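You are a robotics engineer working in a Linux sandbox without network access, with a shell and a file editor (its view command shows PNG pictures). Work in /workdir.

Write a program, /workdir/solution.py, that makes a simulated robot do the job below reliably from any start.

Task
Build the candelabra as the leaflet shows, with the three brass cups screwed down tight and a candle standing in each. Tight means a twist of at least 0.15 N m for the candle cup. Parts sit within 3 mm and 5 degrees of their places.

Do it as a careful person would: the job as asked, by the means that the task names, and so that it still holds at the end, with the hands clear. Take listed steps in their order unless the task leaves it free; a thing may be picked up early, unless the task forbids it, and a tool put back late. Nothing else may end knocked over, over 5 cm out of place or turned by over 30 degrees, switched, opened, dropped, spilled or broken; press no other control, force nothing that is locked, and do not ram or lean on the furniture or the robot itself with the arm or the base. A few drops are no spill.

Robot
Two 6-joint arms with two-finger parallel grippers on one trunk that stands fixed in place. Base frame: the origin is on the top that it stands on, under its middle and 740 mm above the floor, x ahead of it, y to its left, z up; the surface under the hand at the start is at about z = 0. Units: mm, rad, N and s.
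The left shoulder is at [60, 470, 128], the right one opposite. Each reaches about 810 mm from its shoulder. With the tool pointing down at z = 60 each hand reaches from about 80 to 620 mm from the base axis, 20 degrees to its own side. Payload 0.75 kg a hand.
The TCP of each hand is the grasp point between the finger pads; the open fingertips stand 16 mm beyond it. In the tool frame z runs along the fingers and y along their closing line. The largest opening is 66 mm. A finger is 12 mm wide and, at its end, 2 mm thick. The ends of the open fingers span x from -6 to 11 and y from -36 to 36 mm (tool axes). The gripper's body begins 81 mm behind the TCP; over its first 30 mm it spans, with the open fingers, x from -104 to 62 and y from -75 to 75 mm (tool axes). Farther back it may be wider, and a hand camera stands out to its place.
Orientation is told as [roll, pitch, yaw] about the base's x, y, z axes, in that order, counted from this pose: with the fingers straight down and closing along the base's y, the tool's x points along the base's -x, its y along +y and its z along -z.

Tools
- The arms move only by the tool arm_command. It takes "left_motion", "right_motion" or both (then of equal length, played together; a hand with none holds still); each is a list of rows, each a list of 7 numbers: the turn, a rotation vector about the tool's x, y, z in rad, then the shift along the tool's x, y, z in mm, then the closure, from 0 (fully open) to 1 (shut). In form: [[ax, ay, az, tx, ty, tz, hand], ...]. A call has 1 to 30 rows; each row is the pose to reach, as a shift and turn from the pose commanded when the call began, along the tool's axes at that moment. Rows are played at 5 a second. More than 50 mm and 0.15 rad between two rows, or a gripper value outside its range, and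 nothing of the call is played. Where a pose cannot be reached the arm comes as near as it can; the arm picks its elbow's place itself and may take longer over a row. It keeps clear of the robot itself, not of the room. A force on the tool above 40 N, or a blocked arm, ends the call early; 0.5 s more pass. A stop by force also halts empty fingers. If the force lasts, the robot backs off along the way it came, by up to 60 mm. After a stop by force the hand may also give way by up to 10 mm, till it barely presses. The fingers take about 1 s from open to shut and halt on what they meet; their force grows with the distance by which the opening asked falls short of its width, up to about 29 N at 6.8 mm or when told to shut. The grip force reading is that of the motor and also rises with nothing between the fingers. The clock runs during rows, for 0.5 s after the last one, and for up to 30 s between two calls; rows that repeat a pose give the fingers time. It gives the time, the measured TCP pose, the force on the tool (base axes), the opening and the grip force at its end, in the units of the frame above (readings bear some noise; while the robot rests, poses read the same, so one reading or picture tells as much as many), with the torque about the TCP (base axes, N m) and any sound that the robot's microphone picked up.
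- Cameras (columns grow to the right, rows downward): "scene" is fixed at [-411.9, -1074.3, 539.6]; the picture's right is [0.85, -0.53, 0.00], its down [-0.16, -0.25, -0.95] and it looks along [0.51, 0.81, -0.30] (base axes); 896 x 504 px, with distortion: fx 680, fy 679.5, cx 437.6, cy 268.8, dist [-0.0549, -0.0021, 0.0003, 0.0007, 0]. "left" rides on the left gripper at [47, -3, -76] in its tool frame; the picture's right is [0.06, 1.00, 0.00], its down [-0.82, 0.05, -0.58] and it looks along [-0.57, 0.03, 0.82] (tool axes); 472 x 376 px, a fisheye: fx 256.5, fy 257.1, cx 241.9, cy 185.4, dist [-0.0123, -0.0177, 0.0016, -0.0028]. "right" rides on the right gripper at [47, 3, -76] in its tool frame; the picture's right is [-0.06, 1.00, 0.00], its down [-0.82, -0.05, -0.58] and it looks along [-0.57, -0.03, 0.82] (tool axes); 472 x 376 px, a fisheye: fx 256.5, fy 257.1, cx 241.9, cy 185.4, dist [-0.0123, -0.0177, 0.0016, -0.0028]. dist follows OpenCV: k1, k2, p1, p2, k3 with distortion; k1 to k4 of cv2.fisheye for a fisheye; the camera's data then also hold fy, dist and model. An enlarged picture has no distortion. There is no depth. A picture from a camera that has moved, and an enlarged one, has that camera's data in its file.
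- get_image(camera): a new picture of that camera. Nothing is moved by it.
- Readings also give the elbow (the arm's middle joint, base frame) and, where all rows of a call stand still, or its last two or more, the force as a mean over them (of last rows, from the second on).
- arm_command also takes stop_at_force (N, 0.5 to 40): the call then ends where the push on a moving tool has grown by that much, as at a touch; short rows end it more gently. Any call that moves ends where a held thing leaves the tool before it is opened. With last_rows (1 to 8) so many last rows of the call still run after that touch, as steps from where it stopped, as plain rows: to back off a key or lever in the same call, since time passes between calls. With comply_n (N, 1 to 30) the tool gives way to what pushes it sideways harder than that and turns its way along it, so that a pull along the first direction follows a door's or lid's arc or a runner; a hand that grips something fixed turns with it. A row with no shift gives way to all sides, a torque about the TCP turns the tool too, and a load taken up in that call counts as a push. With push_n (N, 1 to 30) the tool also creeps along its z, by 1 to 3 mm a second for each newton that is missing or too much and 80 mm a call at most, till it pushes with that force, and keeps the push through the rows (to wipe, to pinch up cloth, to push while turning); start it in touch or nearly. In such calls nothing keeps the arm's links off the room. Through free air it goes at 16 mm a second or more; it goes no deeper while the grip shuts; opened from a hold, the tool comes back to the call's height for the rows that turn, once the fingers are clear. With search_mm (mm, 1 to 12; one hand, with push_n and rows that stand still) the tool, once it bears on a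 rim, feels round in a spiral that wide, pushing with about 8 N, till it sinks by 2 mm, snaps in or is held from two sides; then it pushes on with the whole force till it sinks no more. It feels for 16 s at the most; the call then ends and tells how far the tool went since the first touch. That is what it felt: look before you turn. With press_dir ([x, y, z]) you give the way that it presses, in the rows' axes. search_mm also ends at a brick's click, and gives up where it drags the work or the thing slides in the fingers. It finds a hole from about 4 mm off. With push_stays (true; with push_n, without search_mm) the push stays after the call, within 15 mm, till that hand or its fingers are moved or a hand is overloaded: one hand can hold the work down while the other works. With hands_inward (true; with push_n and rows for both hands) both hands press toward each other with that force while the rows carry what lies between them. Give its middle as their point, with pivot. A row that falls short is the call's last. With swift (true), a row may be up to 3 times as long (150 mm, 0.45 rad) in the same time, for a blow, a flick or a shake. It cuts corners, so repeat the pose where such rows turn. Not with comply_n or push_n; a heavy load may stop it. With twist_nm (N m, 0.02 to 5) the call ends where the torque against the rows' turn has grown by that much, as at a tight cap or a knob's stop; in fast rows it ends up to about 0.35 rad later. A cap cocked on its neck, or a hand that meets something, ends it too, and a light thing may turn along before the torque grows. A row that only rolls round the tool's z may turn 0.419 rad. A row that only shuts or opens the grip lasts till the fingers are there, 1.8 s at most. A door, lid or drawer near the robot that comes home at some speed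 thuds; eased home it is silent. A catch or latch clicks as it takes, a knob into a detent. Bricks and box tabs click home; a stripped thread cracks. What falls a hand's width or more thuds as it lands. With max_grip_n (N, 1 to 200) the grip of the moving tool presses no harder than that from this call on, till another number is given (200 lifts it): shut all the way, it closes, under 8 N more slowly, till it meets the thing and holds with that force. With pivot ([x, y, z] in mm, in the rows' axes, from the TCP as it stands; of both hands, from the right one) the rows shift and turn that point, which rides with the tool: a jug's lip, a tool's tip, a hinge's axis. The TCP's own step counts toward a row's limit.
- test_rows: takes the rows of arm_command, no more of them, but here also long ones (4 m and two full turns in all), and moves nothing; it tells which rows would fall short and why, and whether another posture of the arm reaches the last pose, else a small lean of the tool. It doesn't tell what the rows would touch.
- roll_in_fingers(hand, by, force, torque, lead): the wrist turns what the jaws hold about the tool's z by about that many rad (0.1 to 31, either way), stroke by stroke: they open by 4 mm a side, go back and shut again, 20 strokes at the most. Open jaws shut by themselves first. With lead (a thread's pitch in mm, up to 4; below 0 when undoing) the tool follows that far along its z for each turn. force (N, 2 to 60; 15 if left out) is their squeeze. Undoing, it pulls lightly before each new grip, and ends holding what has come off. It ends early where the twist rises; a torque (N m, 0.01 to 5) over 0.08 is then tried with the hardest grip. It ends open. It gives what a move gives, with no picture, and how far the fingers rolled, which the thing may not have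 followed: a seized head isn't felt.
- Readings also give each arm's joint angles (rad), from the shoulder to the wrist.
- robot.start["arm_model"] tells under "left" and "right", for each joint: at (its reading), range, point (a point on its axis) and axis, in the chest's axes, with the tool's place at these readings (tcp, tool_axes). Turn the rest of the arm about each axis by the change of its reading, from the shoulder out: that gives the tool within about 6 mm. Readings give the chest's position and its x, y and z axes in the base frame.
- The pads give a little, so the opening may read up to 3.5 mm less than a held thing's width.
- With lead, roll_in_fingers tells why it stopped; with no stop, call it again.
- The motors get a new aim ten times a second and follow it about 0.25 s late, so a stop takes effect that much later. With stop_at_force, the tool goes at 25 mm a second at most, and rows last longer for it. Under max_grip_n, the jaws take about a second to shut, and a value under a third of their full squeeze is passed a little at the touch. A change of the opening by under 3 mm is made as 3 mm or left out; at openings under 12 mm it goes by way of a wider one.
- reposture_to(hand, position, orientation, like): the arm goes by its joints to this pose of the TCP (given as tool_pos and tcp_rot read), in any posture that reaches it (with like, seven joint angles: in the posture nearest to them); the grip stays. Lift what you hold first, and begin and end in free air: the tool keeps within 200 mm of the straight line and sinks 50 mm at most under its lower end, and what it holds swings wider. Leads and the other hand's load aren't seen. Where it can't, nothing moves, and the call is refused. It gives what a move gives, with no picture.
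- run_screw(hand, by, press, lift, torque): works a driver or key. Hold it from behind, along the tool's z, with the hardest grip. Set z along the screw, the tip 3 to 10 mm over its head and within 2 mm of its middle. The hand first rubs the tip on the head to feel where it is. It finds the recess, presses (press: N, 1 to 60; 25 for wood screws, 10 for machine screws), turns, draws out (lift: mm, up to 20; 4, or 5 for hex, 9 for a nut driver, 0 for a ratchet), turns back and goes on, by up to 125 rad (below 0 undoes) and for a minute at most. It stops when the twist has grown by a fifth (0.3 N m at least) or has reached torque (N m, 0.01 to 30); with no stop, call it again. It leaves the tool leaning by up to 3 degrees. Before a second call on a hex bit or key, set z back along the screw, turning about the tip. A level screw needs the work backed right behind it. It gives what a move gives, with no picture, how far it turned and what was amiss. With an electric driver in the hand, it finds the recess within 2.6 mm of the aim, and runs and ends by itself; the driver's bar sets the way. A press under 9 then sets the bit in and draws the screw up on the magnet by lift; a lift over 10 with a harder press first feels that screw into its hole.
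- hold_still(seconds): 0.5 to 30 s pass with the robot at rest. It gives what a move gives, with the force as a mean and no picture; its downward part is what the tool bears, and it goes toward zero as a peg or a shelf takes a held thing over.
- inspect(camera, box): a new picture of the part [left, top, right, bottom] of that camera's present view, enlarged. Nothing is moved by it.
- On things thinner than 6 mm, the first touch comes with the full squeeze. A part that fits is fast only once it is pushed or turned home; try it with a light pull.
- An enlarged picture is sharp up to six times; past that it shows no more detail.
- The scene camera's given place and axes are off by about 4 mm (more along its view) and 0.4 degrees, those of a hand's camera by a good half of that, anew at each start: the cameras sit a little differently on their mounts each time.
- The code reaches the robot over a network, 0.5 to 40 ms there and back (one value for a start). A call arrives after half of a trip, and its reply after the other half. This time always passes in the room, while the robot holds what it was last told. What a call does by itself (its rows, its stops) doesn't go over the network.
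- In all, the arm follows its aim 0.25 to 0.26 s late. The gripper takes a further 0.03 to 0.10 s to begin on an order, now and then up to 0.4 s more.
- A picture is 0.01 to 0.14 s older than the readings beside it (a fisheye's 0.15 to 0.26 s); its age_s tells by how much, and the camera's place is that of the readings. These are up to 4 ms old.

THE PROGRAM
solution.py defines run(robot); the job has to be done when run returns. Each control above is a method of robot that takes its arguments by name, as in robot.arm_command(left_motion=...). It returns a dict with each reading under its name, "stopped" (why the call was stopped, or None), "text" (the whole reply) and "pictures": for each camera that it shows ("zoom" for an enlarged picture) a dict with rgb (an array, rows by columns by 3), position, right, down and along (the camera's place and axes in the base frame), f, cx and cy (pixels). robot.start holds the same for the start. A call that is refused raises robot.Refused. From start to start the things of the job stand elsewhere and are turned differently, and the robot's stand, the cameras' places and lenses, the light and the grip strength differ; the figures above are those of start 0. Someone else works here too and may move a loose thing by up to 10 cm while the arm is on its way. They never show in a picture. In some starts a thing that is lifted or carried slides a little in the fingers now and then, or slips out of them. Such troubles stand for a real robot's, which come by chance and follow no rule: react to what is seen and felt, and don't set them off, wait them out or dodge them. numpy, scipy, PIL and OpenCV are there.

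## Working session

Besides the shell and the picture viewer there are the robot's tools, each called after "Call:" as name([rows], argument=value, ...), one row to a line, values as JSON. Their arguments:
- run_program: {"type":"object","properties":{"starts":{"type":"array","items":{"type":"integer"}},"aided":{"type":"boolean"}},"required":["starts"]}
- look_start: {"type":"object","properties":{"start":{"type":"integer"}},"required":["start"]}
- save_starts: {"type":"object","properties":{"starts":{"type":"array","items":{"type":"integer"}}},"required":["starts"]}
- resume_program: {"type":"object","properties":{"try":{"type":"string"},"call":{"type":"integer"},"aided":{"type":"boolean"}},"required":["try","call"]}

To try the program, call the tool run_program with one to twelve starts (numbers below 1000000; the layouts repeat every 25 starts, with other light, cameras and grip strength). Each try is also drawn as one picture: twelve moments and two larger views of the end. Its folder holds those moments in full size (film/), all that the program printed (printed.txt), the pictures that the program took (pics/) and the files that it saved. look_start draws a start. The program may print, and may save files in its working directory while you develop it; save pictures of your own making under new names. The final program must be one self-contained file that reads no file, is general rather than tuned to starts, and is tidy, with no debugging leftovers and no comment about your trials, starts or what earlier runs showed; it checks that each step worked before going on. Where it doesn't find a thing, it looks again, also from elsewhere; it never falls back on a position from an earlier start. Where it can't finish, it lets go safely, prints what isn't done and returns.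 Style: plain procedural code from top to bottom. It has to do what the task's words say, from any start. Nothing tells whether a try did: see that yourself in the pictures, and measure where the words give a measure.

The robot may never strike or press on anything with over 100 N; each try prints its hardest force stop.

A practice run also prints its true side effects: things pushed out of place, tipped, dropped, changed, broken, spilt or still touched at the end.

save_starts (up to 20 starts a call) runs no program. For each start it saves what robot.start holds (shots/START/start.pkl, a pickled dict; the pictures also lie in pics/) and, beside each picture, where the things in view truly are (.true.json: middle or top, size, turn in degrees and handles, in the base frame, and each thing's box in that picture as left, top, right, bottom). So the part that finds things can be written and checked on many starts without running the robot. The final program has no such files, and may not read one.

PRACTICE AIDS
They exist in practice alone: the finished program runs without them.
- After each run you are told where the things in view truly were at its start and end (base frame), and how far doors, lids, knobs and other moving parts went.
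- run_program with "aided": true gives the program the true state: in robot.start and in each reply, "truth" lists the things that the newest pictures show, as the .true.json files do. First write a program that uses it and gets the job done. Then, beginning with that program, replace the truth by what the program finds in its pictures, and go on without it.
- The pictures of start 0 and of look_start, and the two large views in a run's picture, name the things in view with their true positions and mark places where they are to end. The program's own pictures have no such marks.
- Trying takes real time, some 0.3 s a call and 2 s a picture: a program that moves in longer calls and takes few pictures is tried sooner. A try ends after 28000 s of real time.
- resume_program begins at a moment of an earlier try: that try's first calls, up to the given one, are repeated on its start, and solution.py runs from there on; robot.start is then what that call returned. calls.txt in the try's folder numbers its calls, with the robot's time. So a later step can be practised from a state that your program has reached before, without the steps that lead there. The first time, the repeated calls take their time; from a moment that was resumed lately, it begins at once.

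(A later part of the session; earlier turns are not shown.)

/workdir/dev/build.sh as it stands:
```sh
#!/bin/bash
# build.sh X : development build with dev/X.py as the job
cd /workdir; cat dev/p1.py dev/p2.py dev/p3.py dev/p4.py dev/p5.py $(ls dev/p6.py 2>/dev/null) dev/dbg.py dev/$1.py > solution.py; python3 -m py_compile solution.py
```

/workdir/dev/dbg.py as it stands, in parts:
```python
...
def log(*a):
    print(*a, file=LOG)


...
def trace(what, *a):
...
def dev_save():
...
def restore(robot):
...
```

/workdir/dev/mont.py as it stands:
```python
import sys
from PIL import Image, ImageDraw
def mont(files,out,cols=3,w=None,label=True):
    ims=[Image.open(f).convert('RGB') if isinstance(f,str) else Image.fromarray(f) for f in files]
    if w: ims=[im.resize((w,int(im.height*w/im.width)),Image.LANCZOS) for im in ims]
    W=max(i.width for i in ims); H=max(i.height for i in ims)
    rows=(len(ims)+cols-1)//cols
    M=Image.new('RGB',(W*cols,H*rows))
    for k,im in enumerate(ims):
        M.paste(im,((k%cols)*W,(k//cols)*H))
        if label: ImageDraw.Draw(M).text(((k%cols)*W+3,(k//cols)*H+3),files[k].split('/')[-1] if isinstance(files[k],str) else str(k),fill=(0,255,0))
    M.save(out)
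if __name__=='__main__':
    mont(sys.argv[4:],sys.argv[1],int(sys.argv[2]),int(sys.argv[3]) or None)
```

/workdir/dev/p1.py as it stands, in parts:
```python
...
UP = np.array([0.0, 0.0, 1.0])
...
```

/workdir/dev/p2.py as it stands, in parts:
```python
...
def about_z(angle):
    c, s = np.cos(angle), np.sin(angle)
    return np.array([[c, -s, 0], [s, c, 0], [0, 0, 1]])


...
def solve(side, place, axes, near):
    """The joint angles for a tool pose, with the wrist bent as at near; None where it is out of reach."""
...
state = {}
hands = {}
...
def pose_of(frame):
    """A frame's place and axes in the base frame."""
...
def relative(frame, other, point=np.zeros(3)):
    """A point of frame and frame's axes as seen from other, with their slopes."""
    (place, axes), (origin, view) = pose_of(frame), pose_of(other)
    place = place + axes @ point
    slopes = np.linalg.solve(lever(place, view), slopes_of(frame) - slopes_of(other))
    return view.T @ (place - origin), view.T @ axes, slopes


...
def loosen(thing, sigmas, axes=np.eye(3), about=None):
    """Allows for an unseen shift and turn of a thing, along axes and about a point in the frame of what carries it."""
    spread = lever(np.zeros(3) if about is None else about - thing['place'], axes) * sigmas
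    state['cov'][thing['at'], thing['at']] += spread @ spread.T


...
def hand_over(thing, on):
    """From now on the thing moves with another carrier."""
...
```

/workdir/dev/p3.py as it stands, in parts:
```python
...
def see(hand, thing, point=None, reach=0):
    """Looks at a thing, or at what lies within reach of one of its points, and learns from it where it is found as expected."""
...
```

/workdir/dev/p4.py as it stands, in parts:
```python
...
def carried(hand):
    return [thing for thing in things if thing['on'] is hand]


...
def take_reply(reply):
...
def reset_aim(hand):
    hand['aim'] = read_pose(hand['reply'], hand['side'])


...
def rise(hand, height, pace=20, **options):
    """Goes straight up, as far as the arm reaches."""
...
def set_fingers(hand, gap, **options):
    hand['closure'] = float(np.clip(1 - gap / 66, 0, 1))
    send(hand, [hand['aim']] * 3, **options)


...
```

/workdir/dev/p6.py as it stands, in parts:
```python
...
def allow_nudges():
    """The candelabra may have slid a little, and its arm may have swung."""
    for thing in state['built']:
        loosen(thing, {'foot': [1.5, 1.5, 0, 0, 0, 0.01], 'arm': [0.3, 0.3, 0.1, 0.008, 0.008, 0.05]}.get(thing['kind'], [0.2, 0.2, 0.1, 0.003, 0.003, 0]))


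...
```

Call:
run_program(starts=[10], aided=true)

```text
start 10: the program crashed; ended at 163 s after 132 calls; force stops 0; side effects: none; picture: runs/018_start10/film.png
truly, at the start (base frame, mm): candelabra foot middle [300.0, 95.0, 83.0], turned -95.0 degrees; china stem middle [245.0, -250.0, 50.0], turned 180.0 degrees; brass collar middle [252.0, -307.0, 19.0], turned 171.0 degrees; brass arm middle [320.0, -310.0, 42.0], turned -90.0 degrees; drip pan middle [248.0, 435.0, 19.0], turned 180.0 degrees; dinner candle middle [415.0, -285.0, 78.0], turned 180.0 degrees; drip pan middle [275.0, 343.0, 19.0], turned -178.0 degrees; dinner candle middle [415.0, -345.0, 78.0], turned 180.0 degrees; drip pan middle [248.0, 265.0, 19.0], turned 180.0 degrees; dinner candle middle [415.0, -405.0, 78.0], turned 180.0 degrees; candle cup middle [332.0, 435.0, 30.0], turned 180.0 degrees; candle cup middle [332.0, 350.0, 30.0], turned 180.0 degrees; candle cup middle [332.0, 265.0, 30.0], turned 180.0 degrees; leaflet middle [647.0, 382.0, 133.0], turned -90.0 degrees
truly, at the end (base frame, mm): candelabra foot middle [253.0, 32.0, 83.0], turned -98.0 degrees; china stem middle [252.0, 31.0, 72.0], turned -133.0 degrees; brass collar middle [252.0, -307.0, 19.0], turned 171.0 degrees; brass arm middle [320.0, -310.0, 42.0], turned -90.0 degrees; drip pan middle [248.0, 435.0, 19.0], turned 180.0 degrees; dinner candle middle [415.0, -285.0, 78.0], turned 180.0 degrees; drip pan middle [275.0, 343.0, 19.0], turned -178.0 degrees; dinner candle middle [415.0, -345.0, 78.0], turned 180.0 degrees; drip pan middle [248.0, 265.0, 19.0], turned 180.0 degrees; dinner candle middle [415.0, -405.0, 78.0], turned 180.0 degrees; candle cup middle [332.0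, 435.0, 30.0], turned 180.0 degrees; candle cup middle [332.0, 350.0, 30.0], turned 180.0 degrees; candle cup middle [332.0, 265.0, 30.0], turned 180.0 degrees; jar medallion middle [210.0, 650.0, 16.0], turned -90.0 degrees; brass bridge middle [120.0, 650.0, 24.0], turned -90.0 degrees
missing []
missing []
missing []
Traceback (most recent call last):
  File "solution.py", line 1420, in run
    step()
    ~~~~^^
  File "solution.py", line 1399, in s_stack
    fit_part(right, collar, foot, UP * 109, 57, SPINS)
    ~~~~~~~~^^^^^^^^^^^^^^^^^^^^^^^^^^^^^^^^^^^^^^^^^^
  File "solution.py", line 1249, in fit_part
    take(hand, thing, [point_of(host, seat + UP * height) for height in (0, tip + 30)], spins)
    ~~~~^^^^^^^^^^^^^^^^^^^^^^^^^^^^^^^^^^^^^^^^^^^^^^^^^^^^^^^^^^^^^^^^^^^^^^^^^^^^^^^^^^^^^^
  File "solution.py", line 1112, in take
    raise Stuck('no grip')
<run_path>.Stuck: no grip
```

```bash
cd /workdir; sed -n '48,200p' runs/018_start10/log.txt | cut -c1-170 | grep -v "home\|offset \[" 
```

```text
[85]  see#29 r foot ok q0.70 s4 sh1.0 mv[ 22.8  -4.4 -19.1][0.6 3.9 5.1] d271 err[8.7 8.5 0. ] true[254.0, 36.0, 83.0] tilt0 yaw-97.0
[88]  see#30 r foot ok q0.85 s5 sh1.0 mv[-6.5 -1.5 -2.2][-0.2 -0.1 -0.2] d284 err[7.1 5.7 0. ] true[254.0, 36.0, 83.0] tilt0 yaw-97.0
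[92]  see#31 r foot ok q0.84 s1 sh1.0 mv[ 1.9  0.5 -1.2][-0.2  0.   0.2] d281 err[5.3 3.  0. ] true[254.0, 36.0, 83.0] tilt0 yaw-97.0
[96] try stem 0.68 at [ 243. -245.   13.]
[96]  see#32 r stem ok q0.72 s0 sh1.0 mv[-0.6  1.4  0.9][-0.1  0.   0. ] d415 err[-1.7  4.6  0.5] true[245.0, -250.0, 50.0] tilt0 yaw180.0
[96] try arm 0.26 at [ 319. -305.   39.]
[96]  see#33 r arm ok q0.74 s1 sh1.0 mv[-1.2  2.5 -1.4][ 0.1 -0.   0.1] d442 err[-1.5  5.  -1.4] true[320.0, -310.0, 42.0] tilt0 yaw-90.0
[96] try collar 0.59 at [ 277. -236.   14.]
[96]  see#34 r collar NO err[25.2 71.1  2. ] true[252.0, -307.0, 19.0] tilt0 yaw171.0
[96]  see#35 r collar NO err[25.2 71.1  2. ] true[252.0, -307.0, 19.0] tilt0 yaw171.0
[96] try collar 0.28 at [ 336. -307.   12.]
[96]  see#36 r collar ok q0.76 s0 sh1.0 mv[-0.2  0.7  6.8][ 0. -0. -0.] d489 err[83.9  0.4 -0.3] true[252.0, -307.0, 19.0] tilt0 yaw171.0
[96] try candle 0.68 at [ 401. -344.   13.]
[96]  see#37 r candle ok q0.90 s6 sh1.0 mv[ 0.1  8.6 17.2][ 0.1 -0.  -0. ] d491 err[-14.3   1.4   5.1] true[415.0, -345.0, 78.0] tilt0 yaw180.0
[96] try candle 0.34 at [ 408. -268.   13.]
[96]  see#38 r candle ok q0.91 s13 sh1.0 mv[-14.6   3.7  11.5][ 0. -0. -0.] d490 err[-7.5 17.2  4.6] true[415.0, -285.0, 78.0] tilt0 yaw180.0
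[102]  see#39 r stem ok q0.67 s0 sh1.0 mv[ 0.3 -0.2  0.7][ 0. -0. -0.] d379 err[0.5 4.  0.8] true[245.0, -250.0, 50.0] tilt0 yaw180.0
[102]  see#40 r arm ok q0.74 s0 sh1.0 mv[-0.1 -0.7  0.6][ 0.1 -0.1  0. ] d393 err[0.4 3.6 1.4] true[320.0, -310.0, 42.0] tilt0 yaw-90.0
[102]  see#41 r collar NO q0.17 s0 sh1.0 mv[-0.5  0.3 -2. ][-0. -0. -0.] d436 err[89.2  0.8 -4.1] true[252.0, -307.0, 19.0] tilt0 yaw171.0
[102]  see#42 r candle ok q0.92 s2 sh1.0 mv[-0.4 -1.1  0.5][-0.1  0.   0. ] d423 err[ 3.3  3.1 -0.8] true[415.0, -345.0, 78.0] tilt0 yaw180.0
[102]  see#43 r candle ok q0.91 s1 sh1.0 mv[-0.3 -0.5 -0.2][-0.1  0.1  0. ] d418 err[ 3.5  4.  -2.1] true[415.0, -285.0, 78.0] tilt0 yaw180.0
[102] try candle 0.95 at [ 419. -406.    7.]
[102]  see#44 r candle ok q0.91 s1 sh1.0 mv[ 2.8 -2.7 -0.5][-0.1  0.   0. ] d436 err[ 4.3 -0.5 -0.8] true[415.0, -405.0, 78.0] tilt0 yaw180.0
[107]  see#45 r stem ok q0.68 s2 sh0.8 mv[ 0.6 -0.8 -1.7][ 0.4 -0.2 -0.1] d236 err[ 0.5  4.3 -1.4] true[245.0, -250.0, 50.0] tilt0 yaw180.0
[107]  see#46 r arm ok q0.85 s0 sh1.0 mv[ 0.3  0.2 -0.1][ 0.1  0.  -0. ] d236 err[ 2.2  3.6 -0.1] true[320.0, -310.0, 42.0] tilt0 yaw-90.0
[107]  see#47 r collar NO q0.01 s0 sh1.0 mv[-0.4  0.1 -0.7][-0. -0. -0.] d279 err[90.6  0.6 -4.9] true[252.0, -307.0, 19.0] tilt0 yaw171.0
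[107]  see#48 r candle ok q0.91 s0 sh1.0 mv[-0.5  0.3 -0.4][0.  0.1 0.1] d261 err[ 3.9  2.7 -1.3] true[415.0, -345.0, 78.0] tilt0 yaw180.0
[107]  see#49 r candle NO err[ 4.5  2.7 -1.1] true[415.0, -285.0, 78.0] tilt0 yaw180.0
[107]  see#50 r candle ok q0.91 s0 sh1.0 mv[-0.6  0.  -1.1][-0.  0.  0.] d287 err[ 4.2  1.5 -1.8] true[415.0, -405.0, 78.0] tilt0 yaw180.0
[115]  see#51 r stem ok q0.66 s0 sh1.0 mv[ 0.6 -1.9 -1.8][0.  0.1 0.1] d275 err[ 3.1  3.8 -0.9] true[245.0, -250.0, 50.0] tilt0 yaw180.0
[115]  see#52 r arm ok q0.86 s0 sh1.0 mv[-0.1  0.1  0.2][-0.  -0.  -0.1] d232 err[ 3.2  1.5 -0.4] true[320.0, -310.0, 42.0] tilt0 yaw-90.0
[115]  see#53 r collar NO q0.02 s0 sh1.0 mv[ 1.   1.1 -1.1][0. 0. 0.] d269 err[91.3 -1.6 -4.8] true[252.0, -307.0, 19.0] tilt0 yaw171.0
[115]  see#54 r candle ok q0.88 s2 sh1.0 mv[0.2 0.6 1. ][-0. -0. -0.] d217 err[ 4.3  0.2 -1.1] true[415.0, -345.0, 78.0] tilt0 yaw180.0
[115]  see#55 r candle ok q0.90 s1 sh1.0 mv[0.3 0.7 0.2][-0. -0. -0.] d231 err[ 4.9  1.3 -1.6] true[415.0, -285.0, 78.0] tilt0 yaw180.0
[115]  see#56 r candle NO err[ 3.5  0.3 -1.2] true[415.0, -405.0, 78.0] tilt0 yaw180.0
=== s_stack: call 95 t 117.8
[115] grip stem cost 2.9 34.37746770784939
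[126]  see#57 r stem ok q0.75 s1 sh1.0 mv[ 0.5 -0.1 -1.5][-0.1  0.1  0.2] d141 err[ 3.4  2.7 -1.2] true[245.0, -250.0, 50.0] tilt0 yaw180.0
[128]  see#58 r stem ok q0.78 s1 sh1.0 mv[ 0.1  0.  -0.6][-0.1  0.   0. ] d109 err[ 2.8  2.6 -1.5] true[245.0, -250.0, 50.0] tilt0 yaw180.0
[130]  see#59 r stem ok q0.69 s0 sh1.0 mv[-0.   0.2 -0.4][ 0. -0. -0.] d85 err[ 2.7  2.6 -1.5] true[245.0, -250.0, 50.0] tilt0 yaw180.0
[132] gap 50.2 20.5
[132]  see#60 r stem ok q0.71 s0 sh0.9 mv[-1.4  0.2 -0.1][-0.1  0.   0.1] d84 err[ 2.9  3.5 -1.4] true[245.0, -251.0, 50.0] tilt0 yaw180.0
[132] hold [ 0.2 -0.4 -1. ] [-0.  -0.1  0.1]
[135]  see#61 r stem ok q0.67 s0 sh0.8 mv[-0.   0.  -0.1][-0.1  0.   0.1] d84 err[ 2.8  2.6 -0.9] true[245.0, -254.0, 82.0] tilt0 yaw179.0
[135] hold [ 0.2 -0.4 -1.1] [ 0.1 -0.2  0.4]
[140]  see#62 r foot ok q0.79 s0 sh0.7 mv[-0.1 -0.5  0.5][-0.1  0.   0. ] d263 err[4.8 2.9 0. ] true[254.0, 36.0, 83.0] tilt0 yaw-97.0
[140]  see#63 r foot ok q0.83 s0 sh0.7 mv[-0.  -0.4  0.1][-0.1  0.   0. ] d132 err[4.8 2.9 0. ] true[254.0, 36.0, 83.0] tilt0 yaw-97.0
[140]  see#64 r stem ok q0.60 s0 sh0.8 mv[ 0.  -0.  -0.1][-0.1 -0.  -0. ] d84 err[4.8 1.8 0.5] true[253.0, 37.0, 233.0] tilt0 yaw-124.0
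[142]  see#65 r foot ok q0.84 s0 sh0.6 mv[ 0.1  0.5 -0.3][ 0. -0.  0.] d120 err[4.8 2.8 0. ] true[254.0, 36.0, 83.0] tilt0 yaw-97.0
[142]  see#66 r stem ok q0.60 s0 sh0.8 mv[-0.  0. -0.][0. 0. 0.] d84 err[4.5 2.1 1.2] true[253.0, 36.0, 217.0] tilt1 yaw-123.0
[146]  see#67 r foot ok q0.78 s0 sh0.4 mv[-0.   0.1 -0.2][-0.  0.  0.] d111 err[4.7 2.8 0. ] true[254.0, 36.0, 83.0] tilt0 yaw-97.0
[146]  see#68 r stem ok q0.59 s0 sh0.8 mv[-0. -0.  0.][ 0. -0.  0.] d84 err[4.8 1.8 0.9] true[253.0, 36.0, 204.0] tilt1 yaw-123.0
[150]  see#69 r foot ok q0.72 s0 sh0.4 mv[ 0.1 -0.1 -0.1][0. 0. 0.] d103 err[4.7 2.8 0. ] true[254.0, 36.0, 83.0] tilt0 yaw-97.0
[150]  see#70 r stem ok q0.62 s0 sh0.8 mv[-0.   0.  -0.1][0.3 0.  0. ] d84 err[3.9 1.6 0.6] true[255.0, 38.0, 195.0] tilt2 yaw-123.0
[162]  see#71 r foot ok q0.80 s5 sh0.6 mv[-2.5 -0.6 -4.3][ 0.1 -0.   0. ] d156 err[5.7 6.8 0. ] true[253.0, 32.0, 83.0] tilt0 yaw-98.0
[162]  see#72 r stem ok q0.69 s2 sh1.0 mv[-0.3 -0.2 -1.4][-0.1  0.   0. ] d118 err[ 5.5  4.1 -0.5] true[252.0, 31.0, 72.0] tilt0 yaw-133.0
[162] placed stem [-0.3 -0.5 -0.1] [-0.  -0.1]
[162] grip collar cost inf None
left offsets [-12.2   0.1  -2.8  66.   10.3 -21.9] [ 1.1 -3.1 -1.8] cam [-0.7 -1.7  1. ]
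right offsets [ 25.2   3.4  -4.9 -98.6  12.3 -58.5] [ 3.1  8.9 -2.9] cam [-3.7  0.9  4.3]
foot [257.3  34.7   0. ] [-0.1  0. ]
pan [275.3 345.4  10.9] [0. 0.]
pan [248.3 436.9  10.6] [0. 0.]
pan [249.5 267.2  11.3] [ 0. -0.]
cup [333.2 267.9  11.8] [0. 0.]
cup [332.7 352.6  11.5] [-0. -0.]
cup [332.  437.3  11.4] [0. 0.]
stem [257.   34.3  33.9] [-0.1 -0.1]
arm [ 322.6 -307.5   38.8] [ 0.1 -0.1]
collar [ 342.7 -307.5    6.5] [-0.  0.]
candle [ 418.5 -343.2    6.7] [-0.  -0.1]
candle [ 418.8 -282.7    6.8] [ 0.  -0.1]
candle [ 418.4 -403.8    6.3] [-0. -0.]
```

```bash
cd /workdir/runs/018_start10; ls pics | sed -n 36,46p; python3 ../../dev/mont.py /tmp/m.png 3 450 v033.jpg v036.jpg v040.jpg
```

```text
035_zoom.png
036_zoom.json
036_zoom.png
037_zoom.json
037_zoom.png
038_zoom.json
038_zoom.png
042_zoom.json
042_zoom.png
043_zoom.json
043_zoom.png
```

View /tmp/m.png

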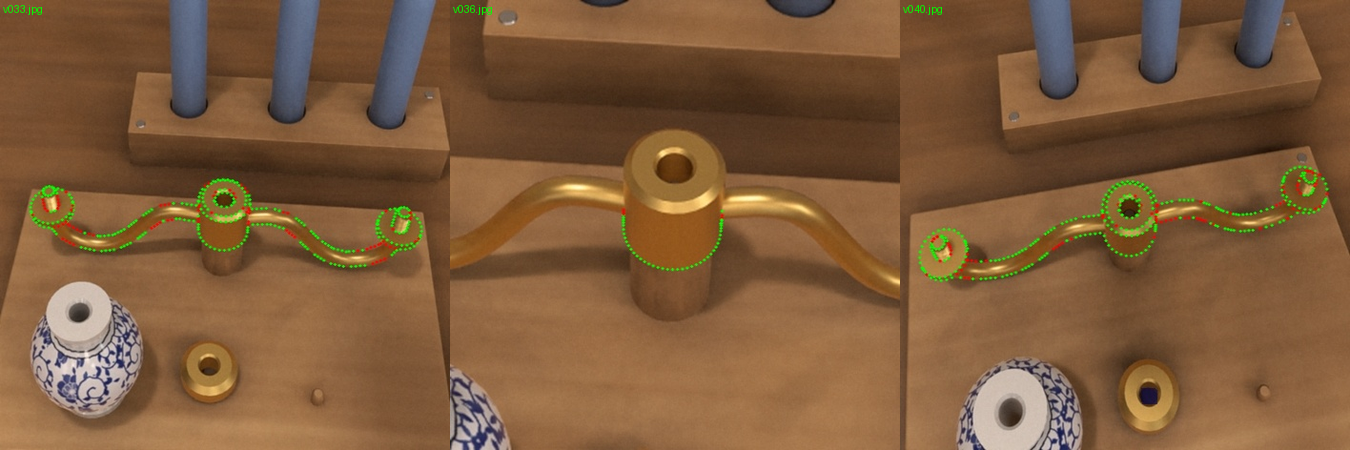

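```bash
cd /workdir; sed -n 88,93p runs/017_start10/calls.txt | cut -c1-150
```

```text
88 112.9 s inspect
89 113.1 s inspect
90 113.2 s inspect
91 114.4 s hold_still
92 115.7 s arm_command
93 120.3 s arm_command
```

Call:
resume_program(try="017_start10", call=91, aided=true)

```text
start 10: the program ran to its end; ended at 408 s after 252 calls; force stops 0; side effects: cand cup is still touched; cand cup does not stay where it was left; picture: runs/019_start10/film.png
truly, at the start (base frame, mm): candelabra foot middle [300.0, 95.0, 83.0], turned -95.0 degrees; china stem middle [245.0, -250.0, 50.0], turned 180.0 degrees; brass collar middle [252.0, -307.0, 19.0], turned 171.0 degrees; brass arm middle [320.0, -310.0, 42.0], turned -90.0 degrees; drip pan middle [248.0, 435.0, 19.0], turned 180.0 degrees; dinner candle middle [415.0, -285.0, 78.0], turned 180.0 degrees; drip pan middle [275.0, 343.0, 19.0], turned -178.0 degrees; dinner candle middle [415.0, -345.0, 78.0], turned 180.0 degrees; drip pan middle [248.0, 265.0, 19.0], turned 180.0 degrees; dinner candle middle [415.0, -405.0, 78.0], turned 180.0 degrees; candle cup middle [332.0, 435.0, 30.0], turned 180.0 degrees; candle cup middle [332.0, 350.0, 30.0], turned 180.0 degrees; candle cup middle [332.0, 265.0, 30.0], turned 180.0 degrees; leaflet middle [647.0, 382.0, 133.0], turned -90.0 degrees
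truly, at the end (base frame, mm): candelabra foot middle [254.0, 36.0, 83.0], turned -97.0 degrees; china stem middle [255.0, 36.0, 72.0], turned -123.0 degrees; brass collar middle [254.0, 36.0, 116.0], turned -100.0 degrees; brass arm middle [254.0, 35.0, 125.0], turned 26.0 degrees; drip pan middle [335.0, 74.0, 144.0], turned 45.0 degrees; dinner candle middle [415.0, -285.0, 78.0], turned 180.0 degrees; drip pan middle [174.0, -4.0, 144.0], turned 70.0 degrees; dinner candle middle [415.0, -345.0, 78.0], turned 180.0 degrees; drip pan middle [255.0, 35.0, 160.0], turned -135.0 degrees; dinner candle middle [415.0, -405.0, 78.0], turned 180.0 degrees; candle cup middle [332.0, 435.0, 30.0], turned 180.0 degrees; candle cup middle [332.0, 350.0, 30.0], turned 180.0 degrees; candle cup middle [253.0, 35.0, 182.0], turned 66.0 degrees
[-1.1  0.4  1.1 -0.   1.6  1.9] [{'name': 'candle cup', 'centre': [332.0, 435.0, 30.0], 'size': [30.0, 30.0, 36.0], 'yaw': 180.0, 'tilt': 0, 'foot_top_z': [12.0, 48.0]}, {'name': 'candle cup', 'centre': [332.0, 350.0, 30.0], 'size': [30.0, 30.0, 36.0], 'yaw': 180.0, 'tilt': 0, 'foot_top_z': [12.0, 48.0]}, {'name': 'candle cup', 'centre': [253.0, 35.0, 182.0], 'size': [30.0, 30.0, 36.0], 'yaw': 66.0, 'tilt': 1, 'foot_top_z': [164.0, 201.0]}]
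```

```bash
cd /workdir; grep -n "===\|!!\|NO\|placed\|grip" runs/019_start10/log.txt | cut -c1-170; sed -n '/=== s_cup/,$p' runs/019_start10/log.txt | cut -c1-175 | head -50
```

```text
2:[0] grip stem cost 2.9 34.37746770784939
43:[157] placed stem [0.2 0.1 0.4] [-0. -0.]
44:[157] grip collar cost 1.8 17.188733853924703
86:[199] placed collar [0.4 0.3 0.3] [0.1 0.1]
87:[199] grip arm cost 2.4 17.188733853924703
129:[243] placed arm [ 0.4 -0.2 -0.2] [0. 0.]
130:=== s_pans: call 200 t 248.7
131:[248] grip pan cost 1.3 0.0
187:[292] placed pan [-0.  -0.5 -0.9] [ 0.1 -0. ]
188:[292] grip pan cost 1.3 0.0
202:[314]  see#77 l foot NO err[2.7 1.9 0.1] true[254.0, 36.0, 83.0] tilt0 yaw-97.0
226:[328] placed pan [-0.1  0.5 -0. ] [ 0.2 -0.1]
227:[328] grip pan cost 2.0 0.0
246:[357]  see#98 l arm NO err[ 2.7  2.5 -0.6] true[254.0, 35.0, 125.0] tilt0 yaw26.0
267:[369] placed pan [0.5 0.1 0.1] [ 0.1 -0. ]
268:=== s_cup: call 310 t 371.1
269:[369] grip cup cost 2.7 0.0
307:=== s_roll: call 343 t 407.8
=== s_cup: call 310 t 371.1
[369] grip cup cost 2.7 0.0
[377]  see#106 l cup ok q0.54 s0 sh1.0 mv[0.1 0.2 0. ][ 0. -0. -0.] d155 err[ 1.3  2.6 -0.7] true[332.0, 265.0, 30.0] tilt0 yaw180.0
[377]    home [ -0.4   1.2 -33.7] [0.1 0.  0. ]
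[379]    home [-0.1 -0.5 -1.5] [ 0.  -0.1  0.2]
[379]  see#107 l cup ok q0.51 s0 sh1.0 mv[-0.2 -0.1 -0.3][ 0.2 -0.  -0. ] d125 err[ 1.4  2.5 -0.7] true[332.0, 265.0, 30.0] tilt0 yaw180.0
[379]    home [ -0.1   0.2 -29.1] [ 0.1 -0.3  0.2]
[382]    home [-0.2 -0.9  0.6] [-0.1 -0.2 -0.4]
[382]  see#108 l cup ok q0.50 s0 sh1.0 mv[ 0.1  0.  -0.2][0. 0. 0.] d98 err[ 1.3  2.5 -0.5] true[332.0, 265.0, 30.0] tilt0 yaw180.0
[382]    home [-0.1 -0.4  0.6] [-0.  -0.2 -0.3]
[384] gap 28.9 21.0
[384]  see#109 l cup ok q0.53 s0 sh1.0 mv[ 0.4 -0.3 -0.1][ 0.  -0.1 -0.1] d97 err[ 1.4  2.1 -0.7] true[332.0, 265.0, 30.0] tilt0 yaw-180.0
[384] hold [-0.9 -0.2 -2.2] [ 0.1 -0.1 -0. ]
[387]  see#110 l cup ok q0.54 s1 sh1.0 mv[-0.2  0.2 -0.9][-1. -0. -0.] d96 err[ 1.7  2.5 -1.2] true[332.0, 266.0, 63.0] tilt0 yaw-179.0
[387] hold [-0.9 -0.4 -3. ] [ 0.  -1.1 -1.7]
[394]  see#111 l foot ok q0.89 s1 sh1.0 mv[-0.1 -0.6 -1.4][0.1 0.1 0.1] d281 err[1.8 1.3 0. ] true[254.0, 36.0, 83.0] tilt0 yaw-97.0
[394]  see#112 l arm ok q0.77 s0 sh0.8 mv[-0.3  0.1  0. ][0.  0.1 0.1] d162 err[ 3.1  2.4 -0.7] true[254.0, 35.0, 125.0] tilt0 yaw26.0
[394]  see#113 l foot ok q0.90 s0 sh0.7 mv[-0.1  0.  -0. ][0. 0. 0.] d139 err[2.3 1.5 0. ] true[254.0, 36.0, 83.0] tilt0 yaw-97.0
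[394]  see#114 l cup ok q0.52 s0 sh1.0 mv[-0.1  0.  -0.1][-0.1 -0.  -0. ] d96 err[2.4 1.7 0.2] true[238.0, 33.0, 212.0] tilt1 yaw66.0
[396]   offset [ 0.2  1.  12.8] [-0.6  1.1] [6.2, -15.0, 3.1]
[396]  see#115 l foot ok q0.86 s0 sh0.5 mv[ 0.1  0.1 -0.1][-0.  0.  0.] d129 err[2.3 1.6 0. ] true[254.0, 36.0, 83.0] tilt0 yaw-97.0
[396]  see#116 l cup ok q0.55 s0 sh1.0 mv[ 0.2 -0.2  0.3][ 0. -0. -0.] d96 err[ 2.3  2.5 -0.2] true[253.0, 36.0, 197.0] tilt2 yaw66.0
[396]   offset [-0.7  0.5 12.6] [-0.7  1.2] [6.2, -15.0, 3.1]
[396]   offset [-0.7  0.5 12.6] [-0.7  1.2] [6.2, -15.0, 3.1]
[396]   offset [-0.7  0.5 12.6] [-0.7  1.2] [6.2, -15.0, 3.1]
[399]   offset [ 0.2 -0.1  4.2] [-0.2  0.6] [-3.0, 5.8, -0.6]
[399]  see#117 l foot ok q0.89 s0 sh0.6 mv[-0.1 -0.1  0.2][-0. -0. -0.] d121 err[2.3 1.5 0. ] true[254.0, 36.0, 83.0] tilt0 yaw-97.0
[399]  see#118 l cup ok q0.57 s0 sh1.0 mv[-0.1  0.  -0.2][ 0.1 -0.  -0. ] d96 err[2.5 2.1 0.5] true[253.0, 35.0, 188.0] tilt1 yaw66.0
[399]   offset [-0.6 -0.7  4.5] [-0.3  0.6] [-3.0, 5.8, -0.6]
[401]   offset [0.8 0.7 4.4] [-0.5  0.3] [3.0, -4.8, 1.9]
[402]   offset [0.7 0.4 4.4] [-0.5  0.3] [-0.3, 1.4, -2.2]
[402]   offset [0.7 0.4 4.5] [-0.5  0.3] [-0.2, 0.7, -2.2]
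[403]   offset [0.6 0.3 4.5] [-0.5  0.3] [-0.2, 1.0, -1.8]
[404]   offset [0.6 0.3 4.6] [-0.5  0.3] [3.2, -6.5, 1.0]
[404]   offset [0.6 0.3 4.6] [-0.5  0.3] [2.9, -6.3, 1.1]
[406]   offset [ 0.7 -0.3 -1.5] [-0.2 -0.2] [-1.1, 3.1, 5.7]
[406]  see#119 l foot ok q0.85 s0 sh0.6 mv[-0.1 -0.1  0.1][ 0. -0. -0.] d115 err[2.3 1.5 0. ] true[254.0, 36.0, 83.0] tilt0 yaw-97.0
[406]  see#120 l cup ok q0.56 s0 sh1.0 mv[ 0.1 -0.1  0.4][-0.  -0.1 -0. ] d97 err[2.9 2.  0.5] true[253.0, 35.0, 182.0] tilt1 yaw66.0
[406]   offset [-0.3 -0.7 -1.8] [-0.3 -0.2] [-1.1, 3.1, 5.7]
=== s_roll: call 343 t 407.8
left offsets [-19.5   2.9  -3.8  66.    8.2 -26. ] [ 1.7 -0.9 -1.6] cam [-0.9 -2.1  0.5]
right offsets [ 33.7   4.6  -4.4 -99.2  11.5 -56.8] [ 4.7  6.7 -2. ] cam [-3.9  0.9  4.8]
foot [256.4  37.5   0. ] [-0.1  0. ]
pan [256.2  37.2 152.1] [0.1 0. ]
pan [337.8  76.3 136.4] [-0.2 -0. ]
pan [176.4  -2.2 136.2] [-0.3 -0.1]
cup [255.9  36.9 164.3] [-0.3 -0.1]
cup [333.  437.3  11. ] [0. 0.]
cup [333.2 352.3  11.3] [-0.1  0. ]
stem [256.6  37.7  34.4] [-0.1  0. ]
```

View /workdir/runs/019_start10/film.png

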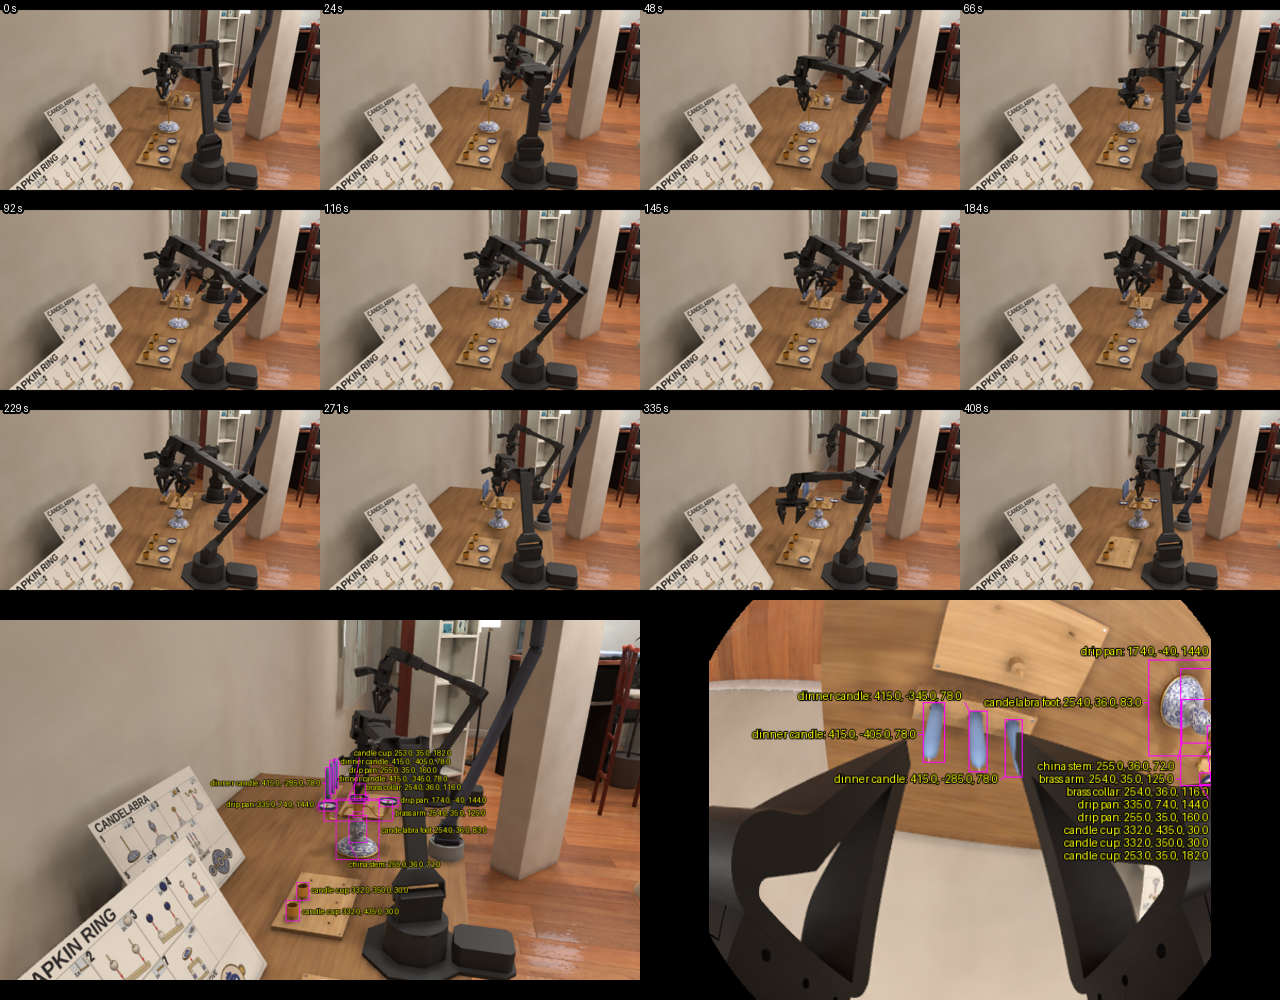

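```bash
cd /workdir; tail -3 runs/019_start10/calls.txt; cat > dev/x4.py <<'E'


def of_kind(kind):
    return [thing for thing in things if thing['kind'] == kind]


def show(hand, tag):
    r = hand['reply']
    log(f"[{r['t']:.1f}] {tag} q5 {hand['joints'][5]:.3f} aim5 {solve('left', *hand['aim'], hand['joints'])[5]:.3f} tcp {pose_of(hand)[0]} F {r['left_ft_force']} T {r['left_torque']} gap {hand['gap']} grip {r['left_grip_force']} {r['stopped']}")


def roll(hand, by, sink=0.0, step=0.4, **options):
    count = int(np.ceil(abs(by) / step))
    place, axes = hand['aim']
    rows = [[0, 0, float(by * k / count), 0, 0, float(sink * k / count), hand['closure']] for k in range(1, count + 1)]
    reply = state['robot'].arm_command(left_motion=rows, **options)
    take_reply(reply)
    hand['aim'] = place + axes[:, 2] * sink, axes @ about_z(by)
    trace('sent', hand, reply)
    if reply['stopped'] or not reply['text'].startswith('t:'):
        reset_aim(hand)
        return False
    return True


def run(robot):
    label = restore(robot)
    left = hands['left']
    foot = of_kind('foot')[0]
    cup = carried(left)[0]
    try:
        for by in (-5.0, 1.2):
            rows = [[0, 0, float(by * k / 13), 0, 0, 0, 1.0] for k in range(1, 14)]
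            log(state['robot'].test_rows(left_motion=rows)['text'])
        show(left, 'start')
        for k in range(4):
            roll(left, -1.1)
            show(left, 'back')
        see(left, foot, UP * 150, 30)
        see(left, cup)
        for stroke in range(8):
            for k in range(5):
                ok = roll(left, 1.0, 0.2, twist_nm=0.25)
                show(left, 'fwd')
                if not ok:
                    break
            if not ok:
                log(left['reply']['text'])
                see(left, foot)
                see(left, cup)
                break
            hand_over(cup, foot)
            set_fingers(left, 40)
            show(left, 'open')
            roll(left, -5.0)
            show(left, 'back')
            loosen(cup, [0.5, 0.5, 1.5, 0.02, 0.02, 0])
            allow_nudges()
            see(left, foot)
            see(left, cup)
            log('cup', relative(cup, foot)[0], 'in hand', relative(cup, left)[0])
            set_fingers(left, 0)
            hand_over(cup, left)
            show(left, 'shut')
        set_fingers(left, 44)
        rise(left, 50)
        see(left, foot)
    finally:
        dev_save()
E
bash dev/build.sh x4
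```

```text
341 406.3 s inspect
342 406.5 s inspect
343 407.8 s hold_still
```

Call:
resume_program(try="019_start10", call=343, aided=true)

```text
start 10: the program ran to its end; ended at 526 s after 91 calls; force stops 0; side effects: none; picture: runs/020_start10/film.png
truly, at the start (base frame, mm): candelabra foot middle [300.0, 95.0, 83.0], turned -95.0 degrees; china stem middle [245.0, -250.0, 50.0], turned 180.0 degrees; brass collar middle [252.0, -307.0, 19.0], turned 171.0 degrees; brass arm middle [320.0, -310.0, 42.0], turned -90.0 degrees; drip pan middle [248.0, 435.0, 19.0], turned 180.0 degrees; dinner candle middle [415.0, -285.0, 78.0], turned 180.0 degrees; drip pan middle [275.0, 343.0, 19.0], turned -178.0 degrees; dinner candle middle [415.0, -345.0, 78.0], turned 180.0 degrees; drip pan middle [248.0, 265.0, 19.0], turned 180.0 degrees; dinner candle middle [415.0, -405.0, 78.0], turned 180.0 degrees; candle cup middle [332.0, 435.0, 30.0], turned 180.0 degrees; candle cup middle [332.0, 350.0, 30.0], turned 180.0 degrees; candle cup middle [332.0, 265.0, 30.0], turned 180.0 degrees; leaflet middle [647.0, 382.0, 133.0], turned -90.0 degrees
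truly, at the end (base frame, mm): candelabra foot middle [283.0, 44.0, 83.0], turned -38.0 degrees; china stem middle [283.0, 43.0, 72.0], turned -66.0 degrees; brass collar middle [283.0, 43.0, 116.0], turned -43.0 degrees; brass arm middle [283.0, 44.0, 125.0], turned 89.0 degrees; drip pan middle [286.0, 133.0, 144.0], turned 74.0 degrees; dinner candle middle [415.0, -285.0, 78.0], turned 180.0 degrees; drip pan middle [282.0, -46.0, 144.0], turned 145.0 degrees; dinner candle middle [415.0, -345.0, 78.0], turned 180.0 degrees; drip pan middle [284.0, 44.0, 160.0], turned -97.0 degrees; dinner candle middle [415.0, -405.0, 78.0], turned 180.0 degrees; candle cup middle [332.0, 435.0, 30.0], turned 180.0 degrees; candle cup middle [332.0, 350.0, 30.0], turned 180.0 degrees; candle cup middle [283.0, 44.0, 178.0], turned 40.0 degrees
```

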